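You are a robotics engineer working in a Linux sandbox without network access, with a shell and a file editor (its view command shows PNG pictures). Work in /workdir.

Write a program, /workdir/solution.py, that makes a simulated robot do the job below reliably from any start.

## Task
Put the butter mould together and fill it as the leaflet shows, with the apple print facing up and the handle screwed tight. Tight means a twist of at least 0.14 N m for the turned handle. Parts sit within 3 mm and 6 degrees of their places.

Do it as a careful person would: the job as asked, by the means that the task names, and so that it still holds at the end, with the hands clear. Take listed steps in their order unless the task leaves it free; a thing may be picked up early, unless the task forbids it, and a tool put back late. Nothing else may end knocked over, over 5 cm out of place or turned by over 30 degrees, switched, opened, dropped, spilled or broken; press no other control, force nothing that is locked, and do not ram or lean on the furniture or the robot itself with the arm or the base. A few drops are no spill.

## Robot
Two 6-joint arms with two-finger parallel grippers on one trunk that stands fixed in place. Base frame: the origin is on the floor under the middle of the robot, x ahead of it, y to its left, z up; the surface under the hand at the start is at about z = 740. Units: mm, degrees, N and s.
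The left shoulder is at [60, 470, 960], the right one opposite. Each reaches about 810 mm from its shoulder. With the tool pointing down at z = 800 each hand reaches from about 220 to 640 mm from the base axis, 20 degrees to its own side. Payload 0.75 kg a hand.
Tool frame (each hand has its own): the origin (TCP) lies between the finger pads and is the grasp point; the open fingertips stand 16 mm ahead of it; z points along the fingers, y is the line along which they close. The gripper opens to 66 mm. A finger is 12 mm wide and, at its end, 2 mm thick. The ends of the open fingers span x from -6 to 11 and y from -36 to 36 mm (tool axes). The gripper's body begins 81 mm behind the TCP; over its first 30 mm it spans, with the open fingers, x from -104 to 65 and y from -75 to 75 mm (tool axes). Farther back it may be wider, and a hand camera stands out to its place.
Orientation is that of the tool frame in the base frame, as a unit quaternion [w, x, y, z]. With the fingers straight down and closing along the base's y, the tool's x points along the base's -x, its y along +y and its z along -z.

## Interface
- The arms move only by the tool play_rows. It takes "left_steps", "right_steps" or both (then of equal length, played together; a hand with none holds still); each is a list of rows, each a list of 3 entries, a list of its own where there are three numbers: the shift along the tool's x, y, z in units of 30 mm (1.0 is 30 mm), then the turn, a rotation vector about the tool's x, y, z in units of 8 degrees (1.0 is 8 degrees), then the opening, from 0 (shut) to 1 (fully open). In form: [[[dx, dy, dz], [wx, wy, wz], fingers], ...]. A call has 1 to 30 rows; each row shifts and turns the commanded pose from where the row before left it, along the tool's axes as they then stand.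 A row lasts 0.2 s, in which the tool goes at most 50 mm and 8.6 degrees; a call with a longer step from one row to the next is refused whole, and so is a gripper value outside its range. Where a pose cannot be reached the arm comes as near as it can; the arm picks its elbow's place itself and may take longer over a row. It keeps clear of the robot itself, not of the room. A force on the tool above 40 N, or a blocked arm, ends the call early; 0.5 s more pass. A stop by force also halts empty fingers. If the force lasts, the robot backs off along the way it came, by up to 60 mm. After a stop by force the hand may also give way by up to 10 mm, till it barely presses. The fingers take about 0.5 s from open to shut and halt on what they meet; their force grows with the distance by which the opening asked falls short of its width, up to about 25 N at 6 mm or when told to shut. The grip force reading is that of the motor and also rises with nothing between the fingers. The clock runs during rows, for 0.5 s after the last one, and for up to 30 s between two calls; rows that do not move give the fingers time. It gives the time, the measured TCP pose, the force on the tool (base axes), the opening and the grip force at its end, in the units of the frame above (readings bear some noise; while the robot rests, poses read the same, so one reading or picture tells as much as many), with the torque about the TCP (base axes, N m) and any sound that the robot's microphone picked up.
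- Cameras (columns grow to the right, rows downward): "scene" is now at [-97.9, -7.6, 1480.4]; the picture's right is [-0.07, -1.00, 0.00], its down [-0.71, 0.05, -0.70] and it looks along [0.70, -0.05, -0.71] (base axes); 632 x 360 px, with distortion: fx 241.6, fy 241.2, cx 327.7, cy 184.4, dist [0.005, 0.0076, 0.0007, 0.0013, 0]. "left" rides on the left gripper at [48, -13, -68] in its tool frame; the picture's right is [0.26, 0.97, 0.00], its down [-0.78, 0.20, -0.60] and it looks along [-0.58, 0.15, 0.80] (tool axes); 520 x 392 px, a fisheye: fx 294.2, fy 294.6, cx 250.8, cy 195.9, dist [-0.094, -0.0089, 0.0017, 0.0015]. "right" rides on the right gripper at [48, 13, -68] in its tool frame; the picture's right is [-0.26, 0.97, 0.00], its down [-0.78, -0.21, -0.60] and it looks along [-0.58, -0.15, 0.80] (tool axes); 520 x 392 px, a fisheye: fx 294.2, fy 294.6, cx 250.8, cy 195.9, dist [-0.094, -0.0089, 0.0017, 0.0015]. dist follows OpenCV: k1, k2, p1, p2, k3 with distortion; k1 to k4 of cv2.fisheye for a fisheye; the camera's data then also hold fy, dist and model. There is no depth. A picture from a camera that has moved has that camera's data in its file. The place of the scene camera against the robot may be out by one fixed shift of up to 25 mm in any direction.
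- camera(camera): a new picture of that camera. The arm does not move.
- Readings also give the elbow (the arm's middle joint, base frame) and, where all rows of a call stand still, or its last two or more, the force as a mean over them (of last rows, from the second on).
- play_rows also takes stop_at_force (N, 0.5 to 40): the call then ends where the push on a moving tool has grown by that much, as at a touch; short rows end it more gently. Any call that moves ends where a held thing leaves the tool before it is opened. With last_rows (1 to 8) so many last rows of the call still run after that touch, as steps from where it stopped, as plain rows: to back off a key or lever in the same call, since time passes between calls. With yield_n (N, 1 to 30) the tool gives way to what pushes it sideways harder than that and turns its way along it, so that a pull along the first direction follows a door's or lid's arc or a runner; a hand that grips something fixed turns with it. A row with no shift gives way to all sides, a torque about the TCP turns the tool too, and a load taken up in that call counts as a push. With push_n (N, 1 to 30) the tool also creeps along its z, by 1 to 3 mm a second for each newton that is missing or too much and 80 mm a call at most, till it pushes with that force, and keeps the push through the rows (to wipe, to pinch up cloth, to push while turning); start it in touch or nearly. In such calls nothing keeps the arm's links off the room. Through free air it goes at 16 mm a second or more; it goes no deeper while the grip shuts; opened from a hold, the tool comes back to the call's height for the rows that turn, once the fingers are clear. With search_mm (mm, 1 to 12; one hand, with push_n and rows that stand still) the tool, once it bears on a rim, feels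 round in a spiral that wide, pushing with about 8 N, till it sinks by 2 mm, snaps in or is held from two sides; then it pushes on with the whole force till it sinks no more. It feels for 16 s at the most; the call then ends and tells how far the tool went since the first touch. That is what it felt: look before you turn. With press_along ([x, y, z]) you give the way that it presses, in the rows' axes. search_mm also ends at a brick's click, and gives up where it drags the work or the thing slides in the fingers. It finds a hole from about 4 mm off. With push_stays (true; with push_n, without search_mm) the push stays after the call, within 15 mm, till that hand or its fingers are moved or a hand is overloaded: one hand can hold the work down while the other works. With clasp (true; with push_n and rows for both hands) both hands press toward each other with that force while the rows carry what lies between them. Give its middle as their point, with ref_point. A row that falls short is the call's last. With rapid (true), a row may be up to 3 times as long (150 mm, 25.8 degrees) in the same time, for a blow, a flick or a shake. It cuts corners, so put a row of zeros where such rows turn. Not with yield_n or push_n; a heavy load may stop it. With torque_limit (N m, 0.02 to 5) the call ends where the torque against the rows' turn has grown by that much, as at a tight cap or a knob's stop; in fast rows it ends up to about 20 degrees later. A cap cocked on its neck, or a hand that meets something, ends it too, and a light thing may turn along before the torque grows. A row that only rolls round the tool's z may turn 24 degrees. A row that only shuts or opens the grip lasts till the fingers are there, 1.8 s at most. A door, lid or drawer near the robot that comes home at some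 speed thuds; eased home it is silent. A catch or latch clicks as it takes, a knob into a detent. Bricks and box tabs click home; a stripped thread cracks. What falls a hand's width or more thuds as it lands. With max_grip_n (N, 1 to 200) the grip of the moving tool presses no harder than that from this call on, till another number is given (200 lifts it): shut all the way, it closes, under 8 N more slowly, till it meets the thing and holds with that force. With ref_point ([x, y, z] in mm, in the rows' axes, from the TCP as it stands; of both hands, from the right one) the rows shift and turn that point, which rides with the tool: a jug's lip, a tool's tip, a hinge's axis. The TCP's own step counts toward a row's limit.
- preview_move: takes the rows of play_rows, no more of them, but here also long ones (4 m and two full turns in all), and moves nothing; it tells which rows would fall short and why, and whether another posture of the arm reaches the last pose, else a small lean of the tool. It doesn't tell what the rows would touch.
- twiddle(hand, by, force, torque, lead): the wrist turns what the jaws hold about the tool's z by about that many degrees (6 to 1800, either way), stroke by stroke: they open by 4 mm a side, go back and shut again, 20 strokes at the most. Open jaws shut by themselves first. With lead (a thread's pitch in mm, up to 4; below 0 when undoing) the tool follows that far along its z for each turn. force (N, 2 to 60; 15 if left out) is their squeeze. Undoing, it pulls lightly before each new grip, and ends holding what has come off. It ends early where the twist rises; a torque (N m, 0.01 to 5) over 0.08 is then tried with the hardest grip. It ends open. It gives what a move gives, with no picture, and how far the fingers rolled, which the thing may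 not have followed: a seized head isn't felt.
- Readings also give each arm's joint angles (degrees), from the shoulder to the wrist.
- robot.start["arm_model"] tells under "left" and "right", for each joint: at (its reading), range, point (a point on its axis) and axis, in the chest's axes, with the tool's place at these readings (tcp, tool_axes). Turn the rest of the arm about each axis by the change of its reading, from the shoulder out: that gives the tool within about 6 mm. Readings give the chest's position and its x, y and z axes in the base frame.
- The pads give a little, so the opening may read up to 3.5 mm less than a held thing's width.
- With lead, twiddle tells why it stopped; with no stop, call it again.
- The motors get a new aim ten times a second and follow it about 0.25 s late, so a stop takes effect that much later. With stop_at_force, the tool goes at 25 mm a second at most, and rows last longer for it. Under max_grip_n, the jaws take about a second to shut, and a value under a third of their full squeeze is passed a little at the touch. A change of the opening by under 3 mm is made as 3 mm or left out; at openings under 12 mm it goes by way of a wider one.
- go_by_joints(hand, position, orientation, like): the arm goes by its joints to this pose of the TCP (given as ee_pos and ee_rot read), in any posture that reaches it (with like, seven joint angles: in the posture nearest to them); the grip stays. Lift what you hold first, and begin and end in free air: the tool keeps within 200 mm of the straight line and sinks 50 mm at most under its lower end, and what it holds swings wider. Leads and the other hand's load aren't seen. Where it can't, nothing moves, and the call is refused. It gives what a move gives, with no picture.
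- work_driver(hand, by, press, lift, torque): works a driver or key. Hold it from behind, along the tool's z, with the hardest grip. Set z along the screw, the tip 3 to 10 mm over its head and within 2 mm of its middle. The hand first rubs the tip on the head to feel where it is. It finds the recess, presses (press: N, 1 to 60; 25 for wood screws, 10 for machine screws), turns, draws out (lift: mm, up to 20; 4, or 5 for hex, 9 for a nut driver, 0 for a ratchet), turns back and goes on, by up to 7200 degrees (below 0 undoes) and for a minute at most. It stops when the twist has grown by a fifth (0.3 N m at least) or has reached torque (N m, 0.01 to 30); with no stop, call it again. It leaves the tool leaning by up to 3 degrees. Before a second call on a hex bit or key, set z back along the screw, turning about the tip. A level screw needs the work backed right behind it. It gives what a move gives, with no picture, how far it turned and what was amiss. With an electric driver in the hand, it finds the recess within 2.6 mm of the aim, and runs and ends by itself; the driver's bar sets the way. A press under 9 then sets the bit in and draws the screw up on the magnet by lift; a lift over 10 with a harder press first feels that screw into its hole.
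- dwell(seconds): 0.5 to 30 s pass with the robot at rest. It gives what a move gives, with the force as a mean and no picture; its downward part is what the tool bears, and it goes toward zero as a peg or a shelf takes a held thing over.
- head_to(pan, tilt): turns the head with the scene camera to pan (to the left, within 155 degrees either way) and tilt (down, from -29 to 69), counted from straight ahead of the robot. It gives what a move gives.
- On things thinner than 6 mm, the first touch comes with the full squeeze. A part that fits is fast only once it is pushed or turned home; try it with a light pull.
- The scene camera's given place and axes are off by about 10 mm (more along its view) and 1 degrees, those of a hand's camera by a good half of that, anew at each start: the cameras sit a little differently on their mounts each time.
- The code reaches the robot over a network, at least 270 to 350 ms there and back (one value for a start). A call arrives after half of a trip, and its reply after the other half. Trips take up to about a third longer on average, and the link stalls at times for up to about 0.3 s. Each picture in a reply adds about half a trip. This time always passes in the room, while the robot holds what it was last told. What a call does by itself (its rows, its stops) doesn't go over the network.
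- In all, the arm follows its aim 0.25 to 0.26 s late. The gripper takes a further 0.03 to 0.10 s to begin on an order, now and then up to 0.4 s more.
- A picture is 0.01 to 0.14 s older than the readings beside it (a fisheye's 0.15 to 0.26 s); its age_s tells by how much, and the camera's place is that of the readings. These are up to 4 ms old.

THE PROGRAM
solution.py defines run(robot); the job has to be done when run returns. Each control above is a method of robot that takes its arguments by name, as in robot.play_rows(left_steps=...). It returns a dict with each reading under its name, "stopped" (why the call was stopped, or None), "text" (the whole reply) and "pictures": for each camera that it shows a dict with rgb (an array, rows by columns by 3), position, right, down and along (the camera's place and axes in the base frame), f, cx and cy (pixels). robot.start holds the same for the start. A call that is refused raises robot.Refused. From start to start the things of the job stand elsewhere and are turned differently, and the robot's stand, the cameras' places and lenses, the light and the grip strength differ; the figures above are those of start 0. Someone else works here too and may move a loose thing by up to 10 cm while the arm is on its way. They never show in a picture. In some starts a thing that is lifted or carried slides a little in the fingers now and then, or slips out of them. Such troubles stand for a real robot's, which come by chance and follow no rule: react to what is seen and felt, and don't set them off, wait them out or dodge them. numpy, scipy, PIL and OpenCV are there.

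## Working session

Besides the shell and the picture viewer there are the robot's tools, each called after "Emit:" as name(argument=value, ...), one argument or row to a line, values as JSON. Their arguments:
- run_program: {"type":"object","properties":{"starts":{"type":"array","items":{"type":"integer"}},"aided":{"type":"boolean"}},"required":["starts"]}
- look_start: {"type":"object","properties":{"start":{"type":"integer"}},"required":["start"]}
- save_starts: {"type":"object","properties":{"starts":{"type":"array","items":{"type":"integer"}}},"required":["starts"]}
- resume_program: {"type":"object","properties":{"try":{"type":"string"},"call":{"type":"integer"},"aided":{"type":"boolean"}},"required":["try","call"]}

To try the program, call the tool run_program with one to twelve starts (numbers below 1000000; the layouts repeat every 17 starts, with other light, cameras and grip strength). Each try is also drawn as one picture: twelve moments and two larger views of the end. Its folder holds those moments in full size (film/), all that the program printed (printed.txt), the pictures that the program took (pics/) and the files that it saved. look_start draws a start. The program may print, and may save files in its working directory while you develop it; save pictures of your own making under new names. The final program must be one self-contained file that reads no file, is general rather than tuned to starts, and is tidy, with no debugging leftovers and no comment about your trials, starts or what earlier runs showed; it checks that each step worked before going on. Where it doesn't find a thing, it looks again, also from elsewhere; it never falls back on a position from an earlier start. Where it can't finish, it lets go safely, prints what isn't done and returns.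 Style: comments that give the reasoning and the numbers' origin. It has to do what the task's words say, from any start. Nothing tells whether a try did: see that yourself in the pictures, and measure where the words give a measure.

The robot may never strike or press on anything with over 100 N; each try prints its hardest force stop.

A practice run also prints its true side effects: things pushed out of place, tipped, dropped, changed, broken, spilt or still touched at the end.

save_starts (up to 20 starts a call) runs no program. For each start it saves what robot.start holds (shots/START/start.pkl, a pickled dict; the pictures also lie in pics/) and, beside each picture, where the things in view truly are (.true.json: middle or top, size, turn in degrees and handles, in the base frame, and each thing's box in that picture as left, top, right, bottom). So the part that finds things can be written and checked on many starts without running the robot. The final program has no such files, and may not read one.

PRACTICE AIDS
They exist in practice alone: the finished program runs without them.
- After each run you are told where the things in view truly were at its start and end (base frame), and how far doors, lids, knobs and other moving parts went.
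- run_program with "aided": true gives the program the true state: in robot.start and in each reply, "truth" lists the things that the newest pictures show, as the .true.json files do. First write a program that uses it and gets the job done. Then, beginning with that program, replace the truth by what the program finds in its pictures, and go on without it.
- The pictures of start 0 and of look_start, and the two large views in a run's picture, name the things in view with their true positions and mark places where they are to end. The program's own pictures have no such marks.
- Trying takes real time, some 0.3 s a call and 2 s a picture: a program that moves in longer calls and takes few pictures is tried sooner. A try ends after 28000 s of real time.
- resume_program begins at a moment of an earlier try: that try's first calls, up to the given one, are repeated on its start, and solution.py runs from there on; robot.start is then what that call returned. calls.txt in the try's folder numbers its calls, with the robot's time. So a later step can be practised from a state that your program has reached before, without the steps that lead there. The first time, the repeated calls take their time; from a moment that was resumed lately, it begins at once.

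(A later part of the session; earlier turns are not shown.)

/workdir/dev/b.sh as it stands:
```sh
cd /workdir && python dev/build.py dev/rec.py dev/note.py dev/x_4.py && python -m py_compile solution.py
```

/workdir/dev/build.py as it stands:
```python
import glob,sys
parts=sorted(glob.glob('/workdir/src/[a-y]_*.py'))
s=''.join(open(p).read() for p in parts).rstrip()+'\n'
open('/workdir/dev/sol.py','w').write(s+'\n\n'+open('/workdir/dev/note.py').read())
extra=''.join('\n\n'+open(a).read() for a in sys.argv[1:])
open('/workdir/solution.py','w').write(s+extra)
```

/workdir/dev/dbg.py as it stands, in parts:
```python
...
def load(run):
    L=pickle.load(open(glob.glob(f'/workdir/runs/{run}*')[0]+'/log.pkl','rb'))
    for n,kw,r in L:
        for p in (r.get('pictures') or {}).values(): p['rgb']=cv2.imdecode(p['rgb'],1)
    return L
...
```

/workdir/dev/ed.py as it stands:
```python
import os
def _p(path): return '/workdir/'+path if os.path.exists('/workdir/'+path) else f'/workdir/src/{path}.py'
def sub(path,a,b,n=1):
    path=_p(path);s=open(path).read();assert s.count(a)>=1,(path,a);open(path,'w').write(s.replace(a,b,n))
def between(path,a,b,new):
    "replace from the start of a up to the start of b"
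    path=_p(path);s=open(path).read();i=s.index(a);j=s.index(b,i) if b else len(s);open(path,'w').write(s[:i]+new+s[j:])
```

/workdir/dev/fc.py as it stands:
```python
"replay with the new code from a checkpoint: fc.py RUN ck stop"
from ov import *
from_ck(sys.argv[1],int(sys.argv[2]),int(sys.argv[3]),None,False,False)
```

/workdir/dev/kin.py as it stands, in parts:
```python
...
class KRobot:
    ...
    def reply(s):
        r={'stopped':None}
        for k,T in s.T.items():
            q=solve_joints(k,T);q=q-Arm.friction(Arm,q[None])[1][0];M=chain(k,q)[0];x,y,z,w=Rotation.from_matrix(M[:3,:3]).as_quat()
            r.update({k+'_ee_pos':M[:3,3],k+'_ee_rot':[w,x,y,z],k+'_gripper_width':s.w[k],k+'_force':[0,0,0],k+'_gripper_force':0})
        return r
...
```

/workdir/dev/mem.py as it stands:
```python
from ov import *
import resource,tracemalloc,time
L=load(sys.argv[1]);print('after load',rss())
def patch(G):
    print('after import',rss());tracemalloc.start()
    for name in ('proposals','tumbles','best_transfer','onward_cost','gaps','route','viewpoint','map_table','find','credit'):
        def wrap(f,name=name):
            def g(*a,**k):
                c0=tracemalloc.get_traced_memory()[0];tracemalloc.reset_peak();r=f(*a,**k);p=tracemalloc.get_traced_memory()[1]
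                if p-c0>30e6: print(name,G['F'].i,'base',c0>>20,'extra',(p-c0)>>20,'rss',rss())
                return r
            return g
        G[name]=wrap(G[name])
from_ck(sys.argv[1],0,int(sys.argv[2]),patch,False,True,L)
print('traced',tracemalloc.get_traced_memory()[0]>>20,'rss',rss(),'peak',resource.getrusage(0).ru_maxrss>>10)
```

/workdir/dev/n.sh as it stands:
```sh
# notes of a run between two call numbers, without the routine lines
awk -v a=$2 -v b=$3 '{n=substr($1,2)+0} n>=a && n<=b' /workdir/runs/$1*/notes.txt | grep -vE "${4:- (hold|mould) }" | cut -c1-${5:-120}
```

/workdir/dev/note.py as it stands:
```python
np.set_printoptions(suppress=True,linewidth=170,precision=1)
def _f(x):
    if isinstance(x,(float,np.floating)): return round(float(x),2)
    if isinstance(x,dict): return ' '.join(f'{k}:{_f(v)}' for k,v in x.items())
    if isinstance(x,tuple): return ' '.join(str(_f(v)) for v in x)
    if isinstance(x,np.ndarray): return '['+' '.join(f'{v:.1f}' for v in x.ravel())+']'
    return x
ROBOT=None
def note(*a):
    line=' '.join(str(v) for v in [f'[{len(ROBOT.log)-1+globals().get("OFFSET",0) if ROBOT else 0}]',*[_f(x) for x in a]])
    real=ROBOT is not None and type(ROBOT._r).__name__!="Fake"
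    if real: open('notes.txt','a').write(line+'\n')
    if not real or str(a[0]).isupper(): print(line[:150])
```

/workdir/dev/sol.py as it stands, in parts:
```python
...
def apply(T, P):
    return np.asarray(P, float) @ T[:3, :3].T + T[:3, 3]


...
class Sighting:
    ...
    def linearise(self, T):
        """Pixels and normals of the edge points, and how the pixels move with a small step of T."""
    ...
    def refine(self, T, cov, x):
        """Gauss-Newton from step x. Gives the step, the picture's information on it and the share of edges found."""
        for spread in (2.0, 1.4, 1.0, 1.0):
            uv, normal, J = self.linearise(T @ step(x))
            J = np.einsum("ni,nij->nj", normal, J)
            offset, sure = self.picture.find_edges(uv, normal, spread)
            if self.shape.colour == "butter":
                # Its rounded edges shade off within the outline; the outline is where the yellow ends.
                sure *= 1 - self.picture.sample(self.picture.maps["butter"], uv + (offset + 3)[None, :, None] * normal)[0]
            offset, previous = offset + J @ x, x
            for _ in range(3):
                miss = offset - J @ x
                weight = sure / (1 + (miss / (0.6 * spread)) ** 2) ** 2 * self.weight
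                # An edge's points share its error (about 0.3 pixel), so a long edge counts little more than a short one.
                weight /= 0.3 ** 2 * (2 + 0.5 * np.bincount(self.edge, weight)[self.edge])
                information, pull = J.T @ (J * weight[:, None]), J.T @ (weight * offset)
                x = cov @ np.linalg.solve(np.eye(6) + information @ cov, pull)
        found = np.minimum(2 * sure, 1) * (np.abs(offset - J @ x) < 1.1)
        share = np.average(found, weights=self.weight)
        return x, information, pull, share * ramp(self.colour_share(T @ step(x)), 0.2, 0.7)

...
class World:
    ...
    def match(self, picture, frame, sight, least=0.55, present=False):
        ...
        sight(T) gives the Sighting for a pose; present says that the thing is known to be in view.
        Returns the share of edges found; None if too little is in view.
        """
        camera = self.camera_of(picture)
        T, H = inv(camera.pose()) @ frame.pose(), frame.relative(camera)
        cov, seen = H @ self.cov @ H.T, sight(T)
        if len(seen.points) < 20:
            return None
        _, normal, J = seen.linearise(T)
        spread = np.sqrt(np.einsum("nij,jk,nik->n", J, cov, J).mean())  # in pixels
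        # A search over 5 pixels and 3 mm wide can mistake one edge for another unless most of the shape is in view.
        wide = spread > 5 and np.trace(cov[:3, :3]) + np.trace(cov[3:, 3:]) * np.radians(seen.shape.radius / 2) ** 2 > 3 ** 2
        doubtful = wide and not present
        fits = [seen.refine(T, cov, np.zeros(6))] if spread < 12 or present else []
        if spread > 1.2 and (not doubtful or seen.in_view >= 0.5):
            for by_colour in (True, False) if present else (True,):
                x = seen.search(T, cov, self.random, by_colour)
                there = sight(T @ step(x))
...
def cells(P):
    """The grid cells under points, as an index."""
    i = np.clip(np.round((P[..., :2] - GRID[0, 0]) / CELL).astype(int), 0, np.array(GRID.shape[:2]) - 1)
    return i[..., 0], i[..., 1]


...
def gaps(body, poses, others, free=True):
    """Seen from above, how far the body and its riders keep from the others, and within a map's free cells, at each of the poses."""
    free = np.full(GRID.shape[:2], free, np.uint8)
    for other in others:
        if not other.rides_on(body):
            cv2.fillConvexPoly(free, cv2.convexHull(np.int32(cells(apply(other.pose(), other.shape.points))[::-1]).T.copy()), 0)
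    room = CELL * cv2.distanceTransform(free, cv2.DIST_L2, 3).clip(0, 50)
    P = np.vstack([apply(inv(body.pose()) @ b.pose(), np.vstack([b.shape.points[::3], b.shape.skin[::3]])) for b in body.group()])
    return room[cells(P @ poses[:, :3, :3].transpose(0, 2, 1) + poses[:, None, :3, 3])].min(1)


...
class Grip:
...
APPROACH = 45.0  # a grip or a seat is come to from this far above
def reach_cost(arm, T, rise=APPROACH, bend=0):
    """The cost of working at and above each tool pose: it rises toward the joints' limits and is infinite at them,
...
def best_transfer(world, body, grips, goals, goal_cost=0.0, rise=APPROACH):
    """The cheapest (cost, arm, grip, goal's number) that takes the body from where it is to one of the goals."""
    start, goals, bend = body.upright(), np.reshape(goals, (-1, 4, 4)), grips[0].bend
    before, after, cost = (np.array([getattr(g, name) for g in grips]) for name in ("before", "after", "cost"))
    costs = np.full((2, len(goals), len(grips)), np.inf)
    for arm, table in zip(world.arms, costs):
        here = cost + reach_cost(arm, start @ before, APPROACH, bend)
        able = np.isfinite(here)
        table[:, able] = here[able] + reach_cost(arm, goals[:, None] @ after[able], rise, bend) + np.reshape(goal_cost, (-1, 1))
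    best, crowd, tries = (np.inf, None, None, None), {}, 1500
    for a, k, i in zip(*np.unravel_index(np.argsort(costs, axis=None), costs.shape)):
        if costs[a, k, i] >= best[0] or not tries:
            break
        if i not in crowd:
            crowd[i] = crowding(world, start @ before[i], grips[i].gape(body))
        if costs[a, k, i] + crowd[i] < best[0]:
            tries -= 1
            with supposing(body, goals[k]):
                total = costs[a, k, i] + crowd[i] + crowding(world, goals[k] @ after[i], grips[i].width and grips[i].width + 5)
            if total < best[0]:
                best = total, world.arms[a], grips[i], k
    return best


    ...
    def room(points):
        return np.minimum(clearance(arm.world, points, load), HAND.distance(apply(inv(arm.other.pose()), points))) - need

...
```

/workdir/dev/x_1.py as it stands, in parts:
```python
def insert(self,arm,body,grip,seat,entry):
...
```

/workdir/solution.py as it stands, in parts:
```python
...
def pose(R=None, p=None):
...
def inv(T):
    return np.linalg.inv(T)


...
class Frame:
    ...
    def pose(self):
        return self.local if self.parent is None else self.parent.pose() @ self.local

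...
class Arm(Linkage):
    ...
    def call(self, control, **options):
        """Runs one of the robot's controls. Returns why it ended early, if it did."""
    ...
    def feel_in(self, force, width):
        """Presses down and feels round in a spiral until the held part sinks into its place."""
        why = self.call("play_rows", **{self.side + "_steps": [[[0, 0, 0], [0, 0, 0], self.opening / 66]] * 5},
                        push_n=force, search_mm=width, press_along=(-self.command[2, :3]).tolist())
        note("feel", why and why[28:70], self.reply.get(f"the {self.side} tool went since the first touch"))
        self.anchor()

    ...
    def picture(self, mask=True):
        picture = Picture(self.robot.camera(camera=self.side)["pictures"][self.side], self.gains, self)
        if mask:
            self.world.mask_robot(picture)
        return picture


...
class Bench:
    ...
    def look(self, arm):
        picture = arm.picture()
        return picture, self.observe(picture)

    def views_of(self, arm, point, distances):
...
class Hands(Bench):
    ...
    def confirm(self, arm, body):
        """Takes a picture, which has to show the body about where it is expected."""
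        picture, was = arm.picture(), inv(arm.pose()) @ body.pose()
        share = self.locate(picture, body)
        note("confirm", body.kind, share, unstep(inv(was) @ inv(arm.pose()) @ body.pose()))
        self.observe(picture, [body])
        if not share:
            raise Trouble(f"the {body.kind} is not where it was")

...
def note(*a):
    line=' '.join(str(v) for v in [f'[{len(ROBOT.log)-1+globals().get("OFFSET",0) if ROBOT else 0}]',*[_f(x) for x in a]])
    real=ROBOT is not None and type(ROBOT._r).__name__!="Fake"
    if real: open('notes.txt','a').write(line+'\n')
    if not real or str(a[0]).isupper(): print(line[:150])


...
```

View /workdir/runs/044_start84/film.png

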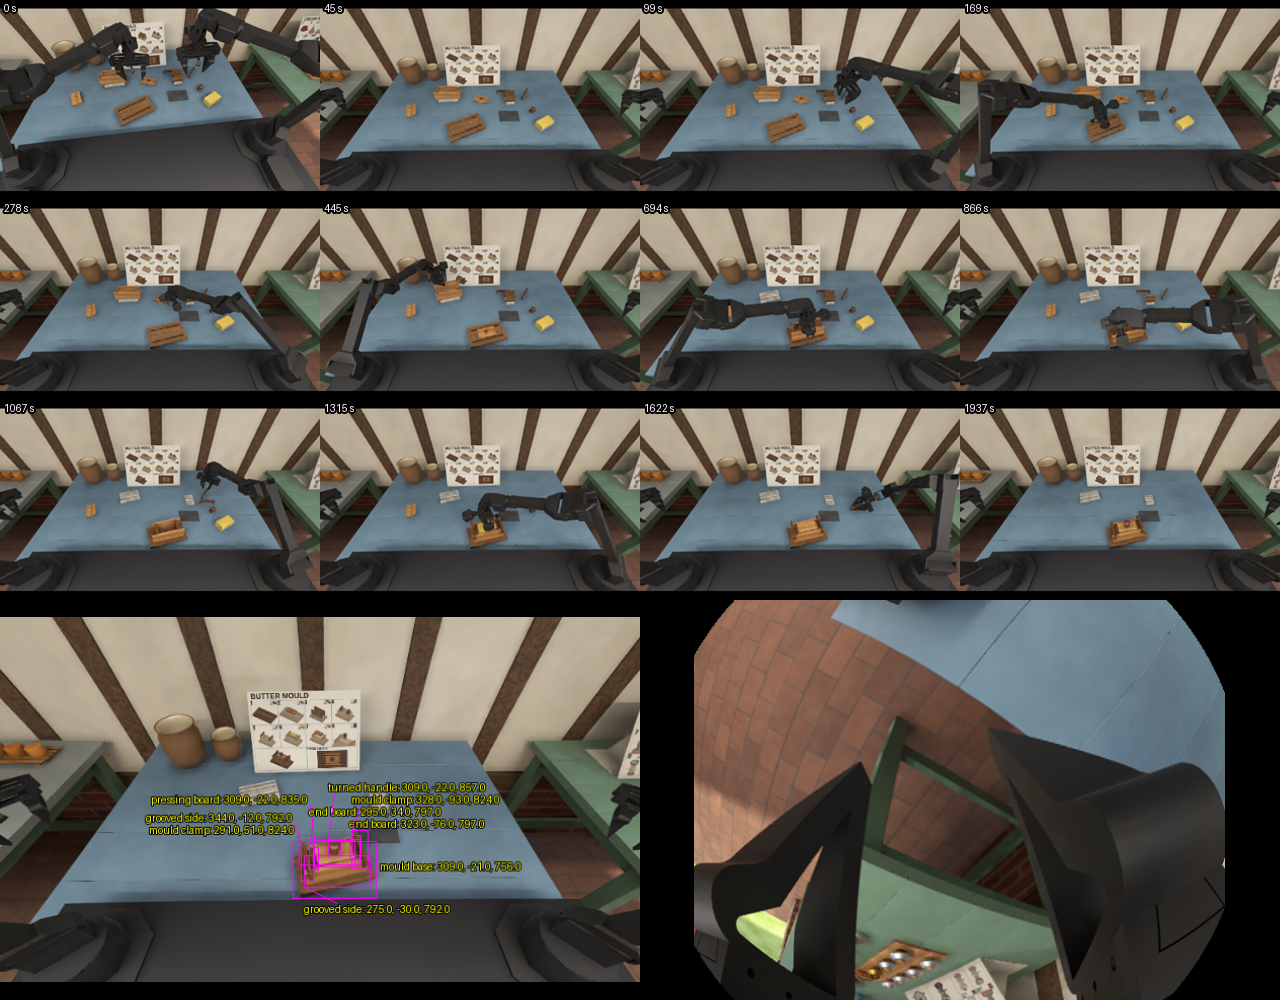

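```bash
cd /workdir/dev; sed -i 's/if p-c0>30e6/if p-c0>60e6/' mem.py; python mem.py 044_start87 100 | tail -8; cat > snd.py <<'E'
import sys,glob,pickle,collections
for d in sorted(glob.glob(f'/workdir/runs/{sys.argv[1]}*')):
    try: L=pickle.load(open(d+'/log.pkl','rb'))
    except Exception: continue
    out=[(i,str(v)[:40]) for i,(n,kw,r) in enumerate(L) for k,v in r.items() if ('sound' in k or 'micro' in k or 'heard' in k) and v]
    print(d[-12:],out)
E
python snd.py 044
```

```text
after load 200
after import 205
best_transfer 61 base 45 extra 87 rss 329
gaps 81 base 35 extra 185 rss 341
gaps 81 base 35 extra 185 rss 341
traced 34 rss 327 peak 526
044_start100 []
/044_start84 [(175, 'thud')]
/044_start85 []
/044_start87 []
/044_start88 []
/044_start89 []
/044_start90 []
/044_start91 []
/044_start92 []
/044_start93 []
```

```bash
cd /workdir/dev; cat > /tmp/e.py <<'E'
import sys;sys.path.insert(0,'/workdir/dev')
from ed import *
sub('g_plan','''    return room[cells(P @ poses[:, :3, :3].transpose(0, 2, 1) + poses[:, None, :3, 3])].min(1)
''','''    return np.array([room[cells(apply(T, P))].min() for T in poses])
''')
between('g_plan','    costs = np.full((2, len(goals)','        if costs[a, k, i] >= best[0]','''    costs = np.full((2, len(goals), len(grips)), np.inf, np.float32)
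    for arm, table in zip(world.arms, costs):
        here = cost + reach_cost(arm, start @ before, APPROACH, bend)
        able = np.isfinite(here)
        for row, goal, price in zip(table, goals, np.broadcast_to(goal_cost, len(goals))):
            row[able] = here[able] + reach_cost(arm, goal @ after[able], rise, bend) + price
    # Crowding takes long to work out, so it is added to the cheapest transfers only.
    best, crowd, tries, able = (np.inf, None, None, None), {}, 1500, np.isfinite(costs)
    for a, k, i in np.argwhere(able)[np.argsort(costs[able])]:
''')
E
python /tmp/e.py; sh b.sh; python mem.py 044_start87 100 | tail -8; time python fc.py 044_start87 60 100;  sh n.sh 044_start87 60 100 "find|hold"
```

```text
after load 200
after import 205
traced 34 rss 323 peak 368
[60] site 25 [300.0 -20.0 0.0] 1.58 ['print']
[60] nearer print inf 4.46 carry left [108.2 85.3 0.0 0.0 -0.0 -57.4] 0
[62] confirm print 0.91 [0.7 2.2 0.2 0.0 -0.0 -0.1]
[67] confirm print 0.9 [0.2 -0.3 0.7 -0.0 -0.0 0.1]
[69] at grip [0.2 0.1 -2.0 -0.0 0.1 -0.0]
[70] gripped 55.6 32.9
[72] hold 0.87 [0.5 -0.2 -2.2 -0.3 0.0 0.0]
[74] hold 0.9 [0.5 -0.2 -2.2 -0.3 0.0 0.0]
[77] set down [0.8 -1.3 0.1 -0.2 -0.2 -0.1]
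[80] confirm print 0.92 [0.1 0.1 0.2 -0.0 -0.1 -0.0]
[80] site 25 [300.0 -20.0 0.0] 1.58 []
[80] nearer base inf 3.81 slide left [-91.4 77.8 0.0 0.0 0.0 20.0] 0
[82] confirm base 0.75 [0.1 0.6 0.2 -0.2 -0.1 0.1]
[86] confirm base 0.74 [-0.0 -0.1 0.3 0.0 -0.0 -0.1]
[87] at grip [2.4 1.9 -4.5 -0.5 0.3 -0.1]
[91] confirm base 0.74 [0.0 0.2 0.0 -0.1 -0.0 -0.0]
[93] at grip [-0.7 0.7 -0.5 -0.1 -0.0 0.1]
[94] gripped 57.6 33.3
[60] site 25 [300.0 -20.0 0.0] 1.58 ['print']
[60] nearer print inf 4.46 carry left [108.2 85.3 0.0 0.0 -0.0 -57.4] 0
[62] confirm print 0.91 [0.7 2.2 0.2 0.0 -0.0 -0.1]
[67] confirm print 0.9 [0.2 -0.3 0.7 -0.0 -0.0 0.1]
[69] at grip [0.2 0.1 -2.0 -0.0 0.1 -0.0]
[70] gripped 55.6 32.9
[77] set down [0.8 -1.3 0.1 -0.2 -0.2 -0.1]
[80] confirm print 0.92 [0.1 0.1 0.2 -0.0 -0.1 -0.0]
[80] site 25 [300.0 -20.0 0.0] 1.58 []
[80] nearer base inf 3.81 slide left [-91.4 77.8 0.0 0.0 0.0 20.0] 0
[82] confirm base 0.75 [0.1 0.6 0.2 -0.2 -0.1 0.1]
[86] confirm base 0.74 [-0.0 -0.1 0.3 0.0 -0.0 -0.1]
[87] at grip [2.4 1.9 -4.5 -0.5 0.3 -0.1]
[91] confirm base 0.74 [0.0 0.2 0.0 -0.1 -0.0 -0.0]
[93] at grip [-0.7 0.7 -0.5 -0.1 -0.0 0.1]
[94] gripped 57.6 33.3
[100] confirm base 0.74 [5.2 3.0 -0.4 -0.1 0.1 -0.1]
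[100] site 25 [300.0 -20.0 0.0] 1.58 []
real	0m8.859s
user	0m11.785s
sys	0m0.340s
```

```bash
cd /workdir/dev; cat > /tmp/e.py <<'E'
import sys;sys.path.insert(0,'/workdir/dev')
from ed import *
sub('h_job','''        picture, was = arm.picture(), inv(arm.pose()) @ body.pose()
''','''        picture = arm.picture()
        was = inv(arm.pose()) @ body.pose()  #D
''')
sub('f_arm','''        why = self.call("play_rows", **{self.side + "_steps": [[[0, 0, 0], [0, 0, 0], self.opening / 66]] * 5},
                        push_n=force, search_mm=width, press_along=(-self.command[2, :3]).tolist())
        note("feel", why and why[28:70], self''','''        self.call("play_rows", **{self.side + "_steps": [[[0, 0, 0], [0, 0, 0], self.opening / 66]] * 5},
                  push_n=force, search_mm=width, press_along=(-self.command[2, :3]).tolist())
        note("feel", str(self.reply["stopped"])[28:70], self''')
E
python /tmp/e.py; cat > final.py <<'E'
"builds the final solution.py: the sources without notes"
import ast,glob,sys
s=''.join(open(p).read() for p in sorted(glob.glob('/workdir/src/[a-y]_*.py'))).rstrip()+'\n'
lines=s.split('\n');drop={i for i,l in enumerate(lines) if l.endswith('#D')}
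for n in ast.walk(ast.parse(s)):
    if isinstance(n,ast.Expr) and isinstance(n.value,ast.Call) and getattr(n.value.func,'id','') in('note','checkpoint'):
        drop|=set(range(n.lineno-1,n.end_lineno))
s='\n'.join(l for i,l in enumerate(lines) if i not in drop)
tree=ast.parse(s)
open(sys.argv[1] if len(sys.argv)>1 else '/workdir/solution.py','w').write(s)
# unused names
import collections,re
words=collections.Counter(re.findall(r'\w+',s))
for n in ast.walk(tree):
    if isinstance(n,(ast.FunctionDef,ast.ClassDef)) and words[n.name]<2 and not n.name.startswith('__'): print('unused def',n.name)
    if isinstance(n,ast.FunctionDef):
        st={x.id for x in ast.walk(n) if isinstance(x,ast.Name) and isinstance(x.ctx,ast.Store)}|{a.arg for a in n.args.args}
        ld={x.id for x in ast.walk(n) if isinstance(x,ast.Name) and isinstance(x.ctx,ast.Load)}
        if st-ld-{'_','self'}: print('unused in',n.name,st-ld-{'_','self'})
    if isinstance(n,ast.Attribute) and isinstance(n.ctx,ast.Store) and len(re.findall(r'\.'+n.attr+r'\b',s))<2: print('unused attr',n.attr)
    if isinstance(n,ast.Name) and isinstance(n.ctx,ast.Store) and words[n.id]<2: print('unused name',n.id)
print(len(s.split('\n')),'lines; longest',max(map(len,s.split('\n'))),'over 130:',sum(len(l)>130 for l in s.split('\n')))
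E
python final.py /workdir/tmp/final.py; python -m pyflakes --version; python -m pycodestyle --version; python -m black --version
```

```text
unused def run
unused in refine {'previous'}
unused in match {'normal'}
unused name previous
2279 lines; longest 145 over 130: 27
python3.13: No module named pyflakes
python3.13: No module named pycodestyle
python3.13: No module named black
```

```bash
cd /workdir/dev; cat > /tmp/e.py <<'E'
import sys;sys.path.insert(0,'/workdir/dev')
from ed import *
sub('c_vision','offset, previous = offset + J @ x, x','offset = offset + J @ x')
sub('d_world','''        _, normal, J = seen.linearise(T)
        spread''','''        J = seen.linearise(T)[2]
        spread''')
E
python /tmp/e.py; sh b.sh; python final.py /workdir/tmp/final.py; awk 'length>128 {print FILENAME":"FNR": "length}' ../src/*.py | wc -l
```

```text
unused def run
2279 lines; longest 145 over 130: 27
33
```

Emit:
run_program(
  starts=[94,95,96,97,98,99,141,142,143,144,151],
)

```text
start 94: the program ran to its end; ended at 1805 s after 558 calls; force stops 0; side effects: none; picture: runs/045_start94/film.png
truly, at the start (base frame, mm): mould base middle [552.0, 60.0, 756.0], turned -87.0 degrees; apple print board middle [287.0, 219.0, 746.0], turned -94.0 degrees; grooved side middle [502.0, 346.0, 786.0], turned -123.0 degrees; end board middle [610.0, -139.0, 781.0], turned -11.0 degrees; mould clamp middle [395.0, -377.0, 759.0], turned -128.0 degrees; grooved side middle [549.0, 315.0, 786.0], turned 57.0 degrees; end board middle [661.0, -148.0, 781.0], turned -11.0 degrees; mould clamp middle [742.0, -282.0, 759.0], turned -42.0 degrees; butter block middle [409.0, 129.0, 762.0], turned -58.0 degrees; pressing board middle [287.0, 436.0,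 755.0], turned 30.0 degrees; turned handle middle [548.0, -133.0, 757.0], turned -123.0 degrees; butter slate middle [445.0, -170.0, 743.0], turned -90.0 degrees; long rack middle [525.0, 331.0, 750.0], turned -123.0 degrees; short rack middle [635.0, -143.0, 750.0], turned -101.0 degrees
truly, at the end (base frame, mm): mould base middle [301.0, -26.0, 756.0], turned -75.0 degrees; grooved side middle [336.0, -18.0, 792.0], turned 104.0 degrees; end board middle [288.0, 29.0, 797.0], turned -76.0 degrees; mould clamp middle [283.0, 46.0, 824.0], turned 104.0 degrees; grooved side middle [266.0, -35.0, 792.0], turned -76.0 degrees; end board middle [315.0, -81.0, 797.0], turned -76.0 degrees; mould clamp middle [319.0, -98.0, 824.0], turned -76.0 degrees; pressing board middle [301.0, -26.0, 835.0], turned -78.0 degrees; turned handle middle [301.0, -26.0, 857.0], turned 146.0 degrees
[103] TROUBLE stopped in row 9 (left hand): the held thing left the tool; the commanded pose is now the measured one
[191] AGAIN side [-3.4 -0.6 4.8 0.5 3.3 0.2]
[408] TROUBLE the handle is not where it was
[416] LOST handle
[418] TROUBLE the handle has moved out of reach
The mould is put together and filled, and its handle is tight.

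start 95: the program ran to its end; ended at 1669 s after 514 calls; force stops 0; side effects: none; picture: runs/045_start95/film.png
truly, at the start (base frame, mm): mould base middle [541.0, 56.0, 756.0], turned 86.0 degrees; apple print board middle [365.0, 60.0, 746.0], turned -70.0 degrees; grooved side middle [524.0, 318.0, 786.0], turned -89.0 degrees; end board middle [622.0, -138.0, 781.0], turned -3.0 degrees; mould clamp middle [447.0, -394.0, 759.0], turned -60.0 degrees; grooved side middle [580.0, 318.0, 786.0], turned 91.0 degrees; end board middle [674.0, -140.0, 781.0], turned -3.0 degrees; mould clamp middle [421.0, -290.0, 759.0], turned -122.0 degrees; butter block middle [410.0, -121.0, 768.0], turned 158.0 degrees; pressing board middle [385.0, 284.0, 755.0], turned 67.0 degrees; turned handle middle [545.0, -294.0, 757.0], turned -112.0 degrees; butter slate middle [450.0, -150.0, 743.0], turned -110.0 degrees; short rack middle [648.0, -139.0, 750.0], turned -93.0 degrees; long rack middle [552.0, 318.0, 750.0], turned -89.0 degrees
truly, at the end (base frame, mm): mould base middle [335.0, 28.0, 756.0], turned -1.0 degrees; grooved side middle [335.0, -8.0, 792.0], turned -1.0 degrees; end board middle [279.0, 29.0, 797.0], turned -1.0 degrees; mould clamp middle [410.0, 26.0, 824.0], turned 179.0 degrees; grooved side middle [337.0, 64.0, 792.0], turned 179.0 degrees; end board middle [393.0, 26.0, 797.0], turned -1.0 degrees; mould clamp middle [262.0, 29.0, 824.0], turned 179.0 degrees; pressing board middle [336.0, 28.0, 835.0], turned 177.0 degrees; turned handle middle [336.0, 28.0, 857.0], turned 0.0 degrees
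The mould is put together and filled, and its handle is tight.

start 96: the program ran to its end; ended at 1680 s after 503 calls; force stops 0; side effects: none; picture: runs/045_start96/film.png
truly, at the start (base frame, mm): mould base middle [449.0, 53.0, 756.0], turned -178.0 degrees; apple print board middle [451.0, 317.0, 746.0], turned 7.0 degrees; grooved side middle [564.0, 354.0, 786.0], turned -105.0 degrees; end board middle [567.0, -200.0, 781.0], turned 3.0 degrees; mould clamp middle [663.0, -327.0, 759.0], turned 95.0 degrees; grooved side middle [618.0, 340.0, 786.0], turned 75.0 degrees; end board middle [619.0, -197.0, 781.0], turned 3.0 degrees; mould clamp middle [566.0, -398.0, 759.0], turned -49.0 degrees; butter block middle [318.0, -191.0, 762.0], turned -145.0 degrees; pressing board middle [461.0, 495.0, 755.0], turned 108.0 degrees; turned handle middle [449.0, -62.0, 757.0], turned 72.0 degrees; butter slate middle [445.0, -170.0, 743.0], turned -90.0 degrees; short rack middle [593.0, -198.0, 750.0], turned -87.0 degrees
truly, at the end (base frame, mm): mould base middle [322.0, 1.0, 756.0], turned 90.0 degrees; apple print board middle [322.0, 1.0, 770.0], turned -90.0 degrees; grooved side middle [358.0, 1.0, 792.0], turned 90.0 degrees; end board middle [323.0, 58.0, 797.0], turned -91.0 degrees; mould clamp middle [322.0, -73.0, 824.0], turned -90.0 degrees; grooved side middle [286.0, 2.0, 792.0], turned -90.0 degrees; end board middle [322.0, -56.0, 797.0], turned -91.0 degrees; mould clamp middle [322.0, 75.0, 824.0], turned -90.0 degrees; butter block middle [323.0, 1.0, 798.0], turned -90.0 degrees; pressing board middle [322.0, 1.0, 835.0], turned -92.0 degrees; turned handle middle [322.0, 1.0, 857.0], turned -106.0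 degrees
[91] LOST short rack
[189] AGAIN side [-0.9 -0.9 4.4 0.8 2.4 0.1]
The mould is put together and filled, and its handle is tight.

start 97: the program ran to its end; ended at 1835 s after 556 calls; force stops 0; side effects: none; picture: runs/045_start97/film.png
truly, at the start (base frame, mm): mould base middle [487.0, 41.0, 756.0], turned -92.0 degrees; apple print board middle [338.0, 181.0, 746.0], turned 78.0 degrees; grooved side middle [569.0, 269.0, 786.0], turned -57.0 degrees; end board middle [630.0, -121.0, 781.0], turned -12.0 degrees; mould clamp middle [386.0, -363.0, 759.0], turned 138.0 degrees; grooved side middle [617.0, 299.0, 786.0], turned 123.0 degrees; end board middle [681.0, -132.0, 781.0], turned -12.0 degrees; mould clamp middle [633.0, 48.0, 759.0], turned -71.0 degrees; butter block middle [311.0, 13.0, 762.0], turned -157.0 degrees; pressing board middle [422.0, 414.0, 755.0], turned 84.0 degrees; turned handle middle [576.0, -290.0, 757.0], turned 105.0 degrees; butter slate middle [445.0, -170.0, 743.0], turned -90.0 degrees; short rack middle [655.0, -127.0, 750.0], turned -102.0 degrees; long rack middle [593.0, 284.0, 750.0], turned -57.0 degrees
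truly, at the end (base frame, mm): mould base middle [340.0, -4.0, 756.0], turned -1.0 degrees; grooved side middle [338.0, -40.0, 792.0], turned -2.0 degrees; end board middle [282.0, -3.0, 797.0], turned -2.0 degrees; mould clamp middle [414.0, -7.0, 824.0], turned -2.0 degrees; grooved side middle [341.0, 32.0, 792.0], turned 178.0 degrees; end board middle [397.0, -6.0, 797.0], turned -2.0 degrees; mould clamp middle [265.0, -2.0, 824.0], turned 178.0 degrees; pressing board middle [338.0, -5.0, 835.0], turned 176.0 degrees; turned handle middle [338.0, -5.0, 857.0], turned 3.0 degrees
[104] TROUBLE the print is not where it was
[112] LOST print
[336] AGAIN clamp [0.0 -0.9 8.9 12.3 -0.6 0.1]
The mould is put together and filled, and its handle is tight.

start 98: the program ran to its end; ended at 1823 s after 552 calls; force stops 2, the hardest at 40 N; side effects: none; picture: runs/045_start98/film.png
truly, at the start (base frame, mm): mould base middle [568.0, 59.0, 756.0], turned -6.0 degrees; apple print board middle [356.0, 81.0, 746.0], turned -175.0 degrees; grooved side middle [507.0, 331.0, 786.0], turned -94.0 degrees; end board middle [556.0, -173.0, 781.0], turned 24.0 degrees; mould clamp middle [419.0, -312.0, 759.0], turned 78.0 degrees; grooved side middle [562.0, 327.0, 786.0], turned 86.0 degrees; end board middle [604.0, -152.0, 781.0], turned 24.0 degrees; mould clamp middle [600.0, -285.0, 759.0], turned 19.0 degrees; butter block middle [281.0, -69.0, 762.0], turned -110.0 degrees; pressing board middle [402.0, 342.0, 755.0], turned 74.0 degrees; turned handle middle [520.0, -305.0, 757.0], turned -138.0 degrees; butter slate middle [445.0, -170.0, 743.0], turned -90.0 degrees; long rack middle [535.0, 329.0, 750.0], turned -94.0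 degrees; short rack middle [580.0, -163.0, 750.0], turned -66.0 degrees
truly, at the end (base frame, mm): mould base middle [285.0, -45.0, 756.0], turned -90.0 degrees; apple print board middle [285.0, -44.0, 770.0], turned 90.0 degrees; grooved side middle [321.0, -46.0, 792.0], turned 89.0 degrees; end board middle [286.0, 12.0, 797.0], turned -91.0 degrees; mould clamp middle [284.0, -119.0, 824.0], turned 89.0 degrees; grooved side middle [249.0, -44.0, 792.0], turned -91.0 degrees; end board middle [285.0, -102.0, 797.0], turned -91.0 degrees; mould clamp middle [286.0, 29.0, 824.0], turned 89.0 degrees; butter block middle [287.0, -44.0, 798.0], turned -91.0 degrees; pressing board middle [285.0, -46.0, 835.0], turned -93.0 degrees; turned handle middle [285.0, -46.0, 857.0], turned -89.0 degrees
[108] FORCE stopped in row 9 ( left [-47.1 53.1 63.2 34.8 42.6 -62.6]
[111] FORCE stopped in row 4 ( left [-47.2 51.7 63.6 34.7 43.6 -61.6]
[209] AGAIN side [-1.1 -0.8 4.1 0.2 2.6 0.1]
[325] AGAIN clamp [4.0 -1.2 7.2 -0.1 -0.9 0.5]
The mould is put together and filled, and its handle is tight.

start 99: the program ran to its end; ended at 1466 s after 455 calls; force stops 0; side effects: none; picture: runs/045_start99/film.png
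truly, at the start (base frame, mm): mould base middle [517.0, 34.0, 756.0], turned 164.0 degrees; apple print board middle [457.0, 332.0, 746.0], turned -63.0 degrees; grooved side middle [585.0, 245.0, 786.0], turned -70.0 degrees; end board middle [632.0, -192.0, 781.0], turned -32.0 degrees; mould clamp middle [582.0, -338.0, 759.0], turned 70.0 degrees; grooved side middle [637.0, 264.0, 786.0], turned 110.0 degrees; end board middle [676.0, -220.0, 781.0], turned -32.0 degrees; mould clamp middle [303.0, -179.0, 759.0], turned -168.0 degrees; butter block middle [470.0, -190.0, 769.0], turned -164.0 degrees; pressing board middle [289.0, 317.0, 755.0], turned -140.0 degrees; turned handle middle [419.0, -416.0, 757.0], turned -166.0 degrees; butter slate middle [466.0, -151.0, 743.0], turned -107.0 degrees; short rack middle [654.0, -206.0, 750.0], turned -122.0 degrees
truly, at the end (base frame, mm): mould base middle [323.0, -9.0, 756.0], turned 135.0 degrees; grooved side middle [297.0, -34.0, 792.0], turned -46.0 degrees; end board middle [364.0, -50.0, 797.0], turned -46.0 degrees; mould clamp middle [374.0, -62.0, 824.0], turned 134.0 degrees; grooved side middle [349.0, 16.0, 792.0], turned 134.0 degrees; end board middle [284.0, 32.0, 797.0], turned -46.0 degrees; mould clamp middle [272.0, 43.0, 824.0], turned 134.0 degrees; pressing board middle [324.0, -10.0, 835.0], turned -48.0 degrees; turned handle middle [324.0, -10.0, 857.0], turned 138.0 degrees
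[145] AGAIN side [-6.2 0.7 3.9 0.2 2.2 0.8]
The mould is put together and filled, and its handle is tight.

start 141: the program ran to its end; ended at 1589 s after 481 calls; force stops 0; side effects: none; picture: runs/045_start141/film.png
truly, at the start (base frame, mm): mould base middle [434.0, 87.0, 756.0], turned 129.0 degrees; apple print board middle [656.0, 431.0, 746.0], turned 88.0 degrees; grooved side middle [533.0, 359.0, 786.0], turned -95.0 degrees; end board middle [541.0, -102.0, 781.0], turned -7.0 degrees; mould clamp middle [725.0, -333.0, 759.0], turned -173.0 degrees; grooved side middle [589.0, 354.0, 786.0], turned 85.0 degrees; end board middle [592.0, -108.0, 781.0], turned -7.0 degrees; mould clamp middle [586.0, -230.0, 759.0], turned 153.0 degrees; butter block middle [440.0, -175.0, 769.0], turned -142.0 degrees; pressing board middle [305.0, 395.0, 755.0], turned -15.0 degrees; turned handle middle [457.0, -315.0, 757.0], turned 68.0 degrees; butter slate middle [452.0, -131.0, 743.0], turned -79.0 degrees; short rack middle [566.0, -105.0, 750.0], turned -97.0 degrees; long rack middle [561.0, 356.0, 750.0], turned -95.0 degrees
truly, at the end (base frame, mm): mould base middle [309.0, -47.0, 756.0], turned 90.0 degrees; grooved side middle [345.0, -47.0, 792.0], turned 90.0 degrees; end board middle [309.0, 10.0, 797.0], turned -90.0 degrees; mould clamp middle [309.0, 27.0, 824.0], turned -90.0 degrees; grooved side middle [273.0, -47.0, 792.0], turned -90.0 degrees; end board middle [309.0, -104.0, 797.0], turned -90.0 degrees; mould clamp middle [308.0, -121.0, 824.0], turned 90.0 degrees; pressing board middle [309.0, -46.0, 835.0], turned 87.0 degrees; turned handle middle [309.0, -46.0, 857.0], turned -95.0 degrees
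The mould is put together and filled, and its handle is tight.

start 142: the program ran to its end; ended at 1733 s after 534 calls; force stops 0; side effects: none; picture: runs/045_start142/film.png
truly, at the start (base frame, mm): mould base middle [460.0, -33.0, 756.0], turned 32.0 degrees; apple print board middle [253.0, 92.0, 746.0], turned 127.0 degrees; grooved side middle [593.0, 198.0, 786.0], turned -95.0 degrees; end board middle [549.0, -265.0, 781.0], turned 7.0 degrees; mould clamp middle [657.0, -200.0, 759.0], turned -178.0 degrees; grooved side middle [648.0, 193.0, 786.0], turned 85.0 degrees; end board middle [600.0, -259.0, 781.0], turned 7.0 degrees; mould clamp middle [284.0, -337.0, 759.0], turned 25.0 degrees; butter block middle [363.0, -214.0, 767.0], turned 160.0 degrees; pressing board middle [297.0, 314.0, 755.0], turned 173.0 degrees; turned handle middle [606.0, -398.0, 757.0], turned 176.0 degrees; butter slate middle [437.0, -258.0, 743.0], turned -81.0 degrees; short rack middle [574.0, -262.0, 750.0], turned -83.0 degrees; long rack middle [620.0, 196.0, 750.0], turned -95.0 degrees
truly, at the end (base frame, mm): mould base middle [319.0, -42.0, 756.0], turned -1.0 degrees; grooved side middle [318.0, -78.0, 792.0], turned -1.0 degrees; end board middle [376.0, -43.0, 797.0], turned -1.0 degrees; mould clamp middle [245.0, -40.0, 824.0], turned 179.0 degrees; grooved side middle [320.0, -6.0, 792.0], turned 179.0 degrees; end board middle [262.0, -40.0, 797.0], turned 179.0 degrees; mould clamp middle [393.0, -43.0, 824.0], turned 179.0 degrees; pressing board middle [320.0, -42.0, 835.0], turned -3.0 degrees; turned handle middle [320.0, -42.0, 857.0], turned -13.0 degrees
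The mould is put together and filled, and its handle is tight.

start 143: the program ran to its end; ended at 1753 s after 529 calls; force stops 0; side effects: none; picture: runs/045_start143/film.png
truly, at the start (base frame, mm): mould base middle [457.0, 144.0, 756.0], turned -99.0 degrees; apple print board middle [321.0, 310.0, 746.0], turned -86.0 degrees; grooved side middle [573.0, 309.0, 786.0], turned -90.0 degrees; end board middle [563.0, -101.0, 781.0], turned 7.0 degrees; mould clamp middle [603.0, 51.0, 759.0], turned -168.0 degrees; grooved side middle [629.0, 309.0, 786.0], turned 90.0 degrees; end board middle [614.0, -95.0, 781.0], turned 7.0 degrees; mould clamp middle [711.0, -225.0, 759.0], turned -119.0 degrees; butter block middle [434.0, -209.0, 762.0], turned -80.0 degrees; pressing board middle [728.0, 398.0, 755.0], turned 18.0 degrees; turned handle middle [450.0, -316.0, 757.0], turned 92.0 degrees; butter slate middle [445.0, -70.0, 743.0], turned -90.0 degrees; short rack middle [588.0, -98.0, 750.0], turned -83.0 degrees; long rack middle [601.0, 309.0, 750.0], turned -90.0 degrees
truly, at the end (base frame, mm): mould base middle [309.0, -38.0, 756.0], turned -105.0 degrees; grooved side middle [274.0, -28.0, 792.0], turned -105.0 degrees; end board middle [323.0, 17.0, 797.0], turned -106.0 degrees; mould clamp middle [289.0, -109.0, 824.0], turned -106.0 degrees; grooved side middle [343.0, -48.0, 792.0], turned 75.0 degrees; end board middle [293.0, -93.0, 797.0], turned -106.0 degrees; mould clamp middle [328.0, 34.0, 824.0], turned -105.0 degrees; pressing board middle [309.0, -38.0, 835.0], turned -107.0 degrees; turned handle middle [309.0, -38.0, 857.0], turned -104.0 degrees
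[62] TROUBLE the base is not where it was
[70] LOST base
[145] AGAIN side [-1.1 -1.9 5.0 0.2 2.1 0.2]
The mould is put together and filled, and its handle is tight.

start 144: the program ran to its end; ended at 1759 s after 525 calls; force stops 0; side effects: none; picture: runs/045_start144/film.png
truly, at the start (base frame, mm): mould base middle [530.0, 20.0, 756.0], turned 6.0 degrees; apple print board middle [522.0, 208.0, 746.0], turned -15.0 degrees; grooved side middle [582.0, 352.0, 786.0], turned -86.0 degrees; end board middle [545.0, -143.0, 781.0], turned -26.0 degrees; mould clamp middle [655.0, -282.0, 759.0], turned 58.0 degrees; grooved side middle [638.0, 356.0, 786.0], turned 94.0 degrees; end board middle [592.0, -166.0, 781.0], turned -26.0 degrees; mould clamp middle [438.0, -339.0, 759.0], turned 124.0 degrees; butter block middle [308.0, 39.0, 762.0], turned 122.0 degrees; pressing board middle [272.0, 292.0, 755.0], turned -131.0 degrees; turned handle middle [474.0, -415.0, 757.0], turned 61.0 degrees; butter slate middle [445.0, -170.0, 743.0], turned -90.0 degrees; short rack middle [568.0, -155.0, 750.0], turned -116.0 degrees
truly, at the end (base frame, mm): mould base middle [322.0, -18.0, 756.0], turned -60.0 degrees; grooved side middle [291.0, -36.0, 792.0], turned -60.0 degrees; end board middle [351.0, -68.0, 797.0], turned 120.0 degrees; mould clamp middle [285.0, 45.0, 824.0], turned 120.0 degrees; grooved side middle [353.0, -1.0, 792.0], turned 120.0 degrees; end board middle [294.0, 31.0, 797.0], turned -60.0 degrees; mould clamp middle [359.0, -82.0, 824.0], turned 120.0 degrees; butter block middle [322.0, -19.0, 798.0], turned -59.0 degrees; pressing board middle [322.0, -19.0, 835.0], turned -62.0 degrees; turned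 handle middle [322.0, -19.0, 857.0], turned 132.0 degrees
[339] TROUBLE the left arm cannot reach
The mould is put together and filled, and its handle is tight.

start 151: the program ran to its end; ended at 1870 s after 581 calls; force stops 0; side effects: none; picture: runs/045_start151/film.png
truly, at the start (base frame, mm): mould base middle [488.0, 69.0, 756.0], turned -88.0 degrees; apple print board middle [632.0, 210.0, 746.0], turned -5.0 degrees; grooved side middle [588.0, 354.0, 786.0], turned -92.0 degrees; end board middle [530.0, -111.0, 781.0], turned -3.0 degrees; mould clamp middle [592.0, -226.0, 759.0], turned -22.0 degrees; grooved side middle [644.0, 352.0, 786.0], turned 88.0 degrees; end board middle [582.0, -113.0, 781.0], turned -3.0 degrees; mould clamp middle [477.0, -364.0, 759.0], turned -74.0 degrees; butter block middle [312.0, -28.0, 762.0], turned -172.0 degrees; pressing board middle [333.0, 415.0, 755.0], turned -100.0 degrees; turned handle middle [650.0, -330.0, 757.0], turned -50.0 degrees; butter slate middle [445.0, -170.0, 743.0], turned -90.0 degrees; short rack middle [556.0, -112.0, 750.0], turned -93.0 degrees; long rack middle [616.0, 353.0, 750.0], turned -92.0 degrees
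truly, at the end (base frame, mm): mould base middle [300.0, -23.0, 756.0], turned -74.0 degrees; grooved side middle [266.0, -32.0, 792.0], turned -74.0 degrees; end board middle [285.0, 33.0, 797.0], turned -74.0 degrees; mould clamp middle [319.0, -93.0, 824.0], turned -74.0 degrees; grooved side middle [334.0, -13.0, 792.0], turned 106.0 degrees; end board middle [316.0, -77.0, 797.0], turned -74.0 degrees; mould clamp middle [280.0, 49.0, 824.0], turned -74.0 degrees; pressing board middle [301.0, -21.0, 835.0], turned 106.0 degrees; turned handle middle [301.0, -21.0, 857.0], turned -74.0 degrees
[151] TROUBLE the print is not where it was
[159] LOST print
[200] TROUBLE stopped in row 3 (left hand): the held thing left the tool; the commanded pose is now the measured one
[209] LOST long rack
[259] AGAIN side [2.2 0.9 5.0 -0.0 -2.8 0.2]
[273] TROUBLE the side is not seen in its seat
The mould is put together and filled, and its handle is tight.
```

```bash
cd /workdir; grep -h "seated butter" runs/04[345]_*/notes.txt | awk '{print $5,$6,$10}' | tr -d '[]' | awk '{printf "%.1f ", sqrt($1*$1+$2*$2)}'; echo; grep -h "seated press" runs/04[345]_*/notes.txt | awk '{print $5,$6,$10}' | tr -d '[]' | awk '{printf "%.1f ", sqrt($1*$1+$2*$2)}'; echo; grep -h memory runs/045*/notes.txt | awk '{printf $3" "}'; echo; sh dev/n.sh 045_start151 95 215 "hold|mould|find in|tumble|hover|down" 130; sh dev/n.sh 045_start144 325 345 "xxx"
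```

```text
1.5 0.6 0.3 0.1 0.6 0.9 1.1 0.4 1.0 2.2 0.5 1.1 0.4 0.8 0.8 1.0 1.0 1.5 0.7 1.3 0.7 0.6 1.8 1.3 0.6 0.4 1.1 0.7 0.6 0.6 0.5 
1.3 0.3 0.5 0.7 0.9 0.7 0.9 0.6 1.6 1.1 1.4 0.5 1.4 0.6 0.9 0.4 0.8 0.3 0.3 1.8 0.7 0.5 0.7 0.5 0.9 0.8 0.9 0.8 0.6 1.0 0.0 
271 274 281 277 286 286 280 271 272 277 281 
[95] confirm butter 1.0 [-0.4 -1.0 0.5 0.0 0.2 0.1]
[98] confirm butter 1.0 [0.2 0.2 0.2 0.0 0.0 0.0]
[99] at grip [-0.8 -0.4 -0.5 -0.0 -0.2 -0.1]
[100] gripped 52.5 5.6
[111] confirm butter 1.0 [-0.0 0.2 0.2 0.0 -0.0 0.3]
[111] site 32 [300.0 -20.0 105.0] 1.52 []
[114] confirm base 0.83 [0.8 1.1 0.7 0.1 -0.1 -0.1]
[117] confirm base 0.81 [-0.2 -0.2 0.4 0.0 0.1 -0.1]
[118] at grip [-0.8 0.4 -0.5 0.0 0.0 0.1]
[119] gripped 57.8 33.1
[131] confirm base 0.84 [-0.5 0.3 1.3 0.0 0.1 0.2]
[131] plan print inf None
[131] nearer print inf 7.46 slide left [119.5 11.4 0.0 -0.0 0.0 20.0] 0
[133] confirm print 0.96 [0.5 -0.1 0.4 -0.0 -0.0 0.1]
[138] confirm print 0.96 [0.0 -0.3 -0.1 -0.0 0.0 -0.0]
[139] at grip [2.9 1.6 -6.6 -0.1 0.3 -0.4]
[142] confirm print 0.97 [0.1 -0.3 0.2 -0.0 0.0 -0.0]
[145] at grip [0.2 0.1 -1.2 -0.2 0.1 -0.0]
[151] confirm print 0.0 [0.0 -0.0 0.0 0.0 -0.0 0.0]
[151] TROUBLE the print is not where it was
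[159] LOST print
[159] find ['print'] 0.9 [612.3 209.7 746.7]
[159] site 0 [301.5 -23.2 105.2] 0.02 []
[159] plan print 3.24 left [42.7 0.0 17.6 -0.0 -155.0 -0.0] 0
[159] nearer print 3.24 inf carry None
[161] confirm print 0.96 [-0.2 -0.2 0.3 -0.0 0.0 0.0]
[163] confirm print 0.9 [0.2 -0.2 -0.2 -0.0 -0.0 0.0]
[166] at grip [-1.1 0.8 0.2 -0.0 -0.0 -0.0]
[167] gripped 56.0 33.3
[173] wait [0.8 -1.8 34.5 -1.0 -1.1 -0.1]
[181] end [-0.6 0.4 2.4 0.1 0.2 -0.0]
[184] seated print 0.97 [-0.2 -0.2 0.6 0.1 0.1 -0.0] []
[184] plan side 1.43 left [21.0 -0.0 65.7 -178.5 0.0 23.5] 12
[187] confirm side 0.89 [-0.2 1.0 -0.1 -0.1 0.0 -0.2]
[191] confirm side 0.89 [-0.0 0.1 0.1 -0.1 0.1 0.0]
[194] at grip [-1.1 -0.2 -0.9 0.0 -0.1 0.0]
[200] TROUBLE stopped in row 3 (left hand): the held thing left the tool; the commanded pose is now the measured one
[209] LOST long rack
[209] find ['long rack', 'side', 'side'] 0.85 [628.0 347.7 749.4]
[209] plan side 0.51 left [21.0 -0.0 65.7 -178.5 0.0 23.5] 0
[211] confirm side 0.92 [0.1 0.8 0.2 -0.1 0.0 0.0]
[213] confirm side 0.89 [0.0 -0.1 -0.1 0.1 0.0 0.0]
[214] at grip [-0.6 0.7 -1.5 0.1 0.1 0.2]
[215] gripped 11.2 33.0
[325] hold 0.96 [-1.0 -0.2 -0.6 -0.3 0.7 0.0]
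[327] hold 0.97 [-0.9 -0.2 -0.6 -0.4 0.6 0.1]
[327] mould [('base', 0.99), ('side', 0.73), ('end', 0.64)]
[327] wait [2.9 0.1 80.8 -0.4 0.0 0.1]
[332] hold 0.94 [-0.9 -0.2 -0.6 -0.4 0.6 0.1]
[332] mould [('base', 0.96), ('end', 0.0), ('print', 1.0)]
[332] hover [0.7 0.4 64.3 0.0 -0.3 0.3]
[334] hold 0.94 [-0.9 -0.2 -0.6 -0.4 0.6 0.1]
[334] mould [('base', 0.83)]
[334] hover [-0.4 -0.4 60.2 0.1 0.0 -0.1]
[335] down 50 [-0.5 -0.9 52.5 -0.2 0.2 0.0] [-5.7 10.0 -4.7]
[336] down 38 [-0.6 -0.6 41.9 0.0 0.4 0.2] [1.6 -1.2 -0.5]
[337] down 29.81 [-0.3 -0.5 33.4 -0.0 0.2 0.1] [0.4 1.0 -0.5]
[338] lag [-1.1 -0.3 31.6 -0.1 0.5 0.1]
[339] hold 0.98 [-7.1 -0.2 1.9 -0.3 26.9 -0.0]
[339] mould [('side', 0.69), ('end', 0.71), ('clamp', 0.68)]
[339] end [-11.6 -2.4 32.9 0.1 26.7 -1.1]
[339] TROUBLE the left arm cannot reach
[342] hold 1.0 [-7.2 -0.2 1.9 -0.2 27.3 0.1]
[344] set down [1.1 1.0 0.7 0.1 -0.2 0.1]
```

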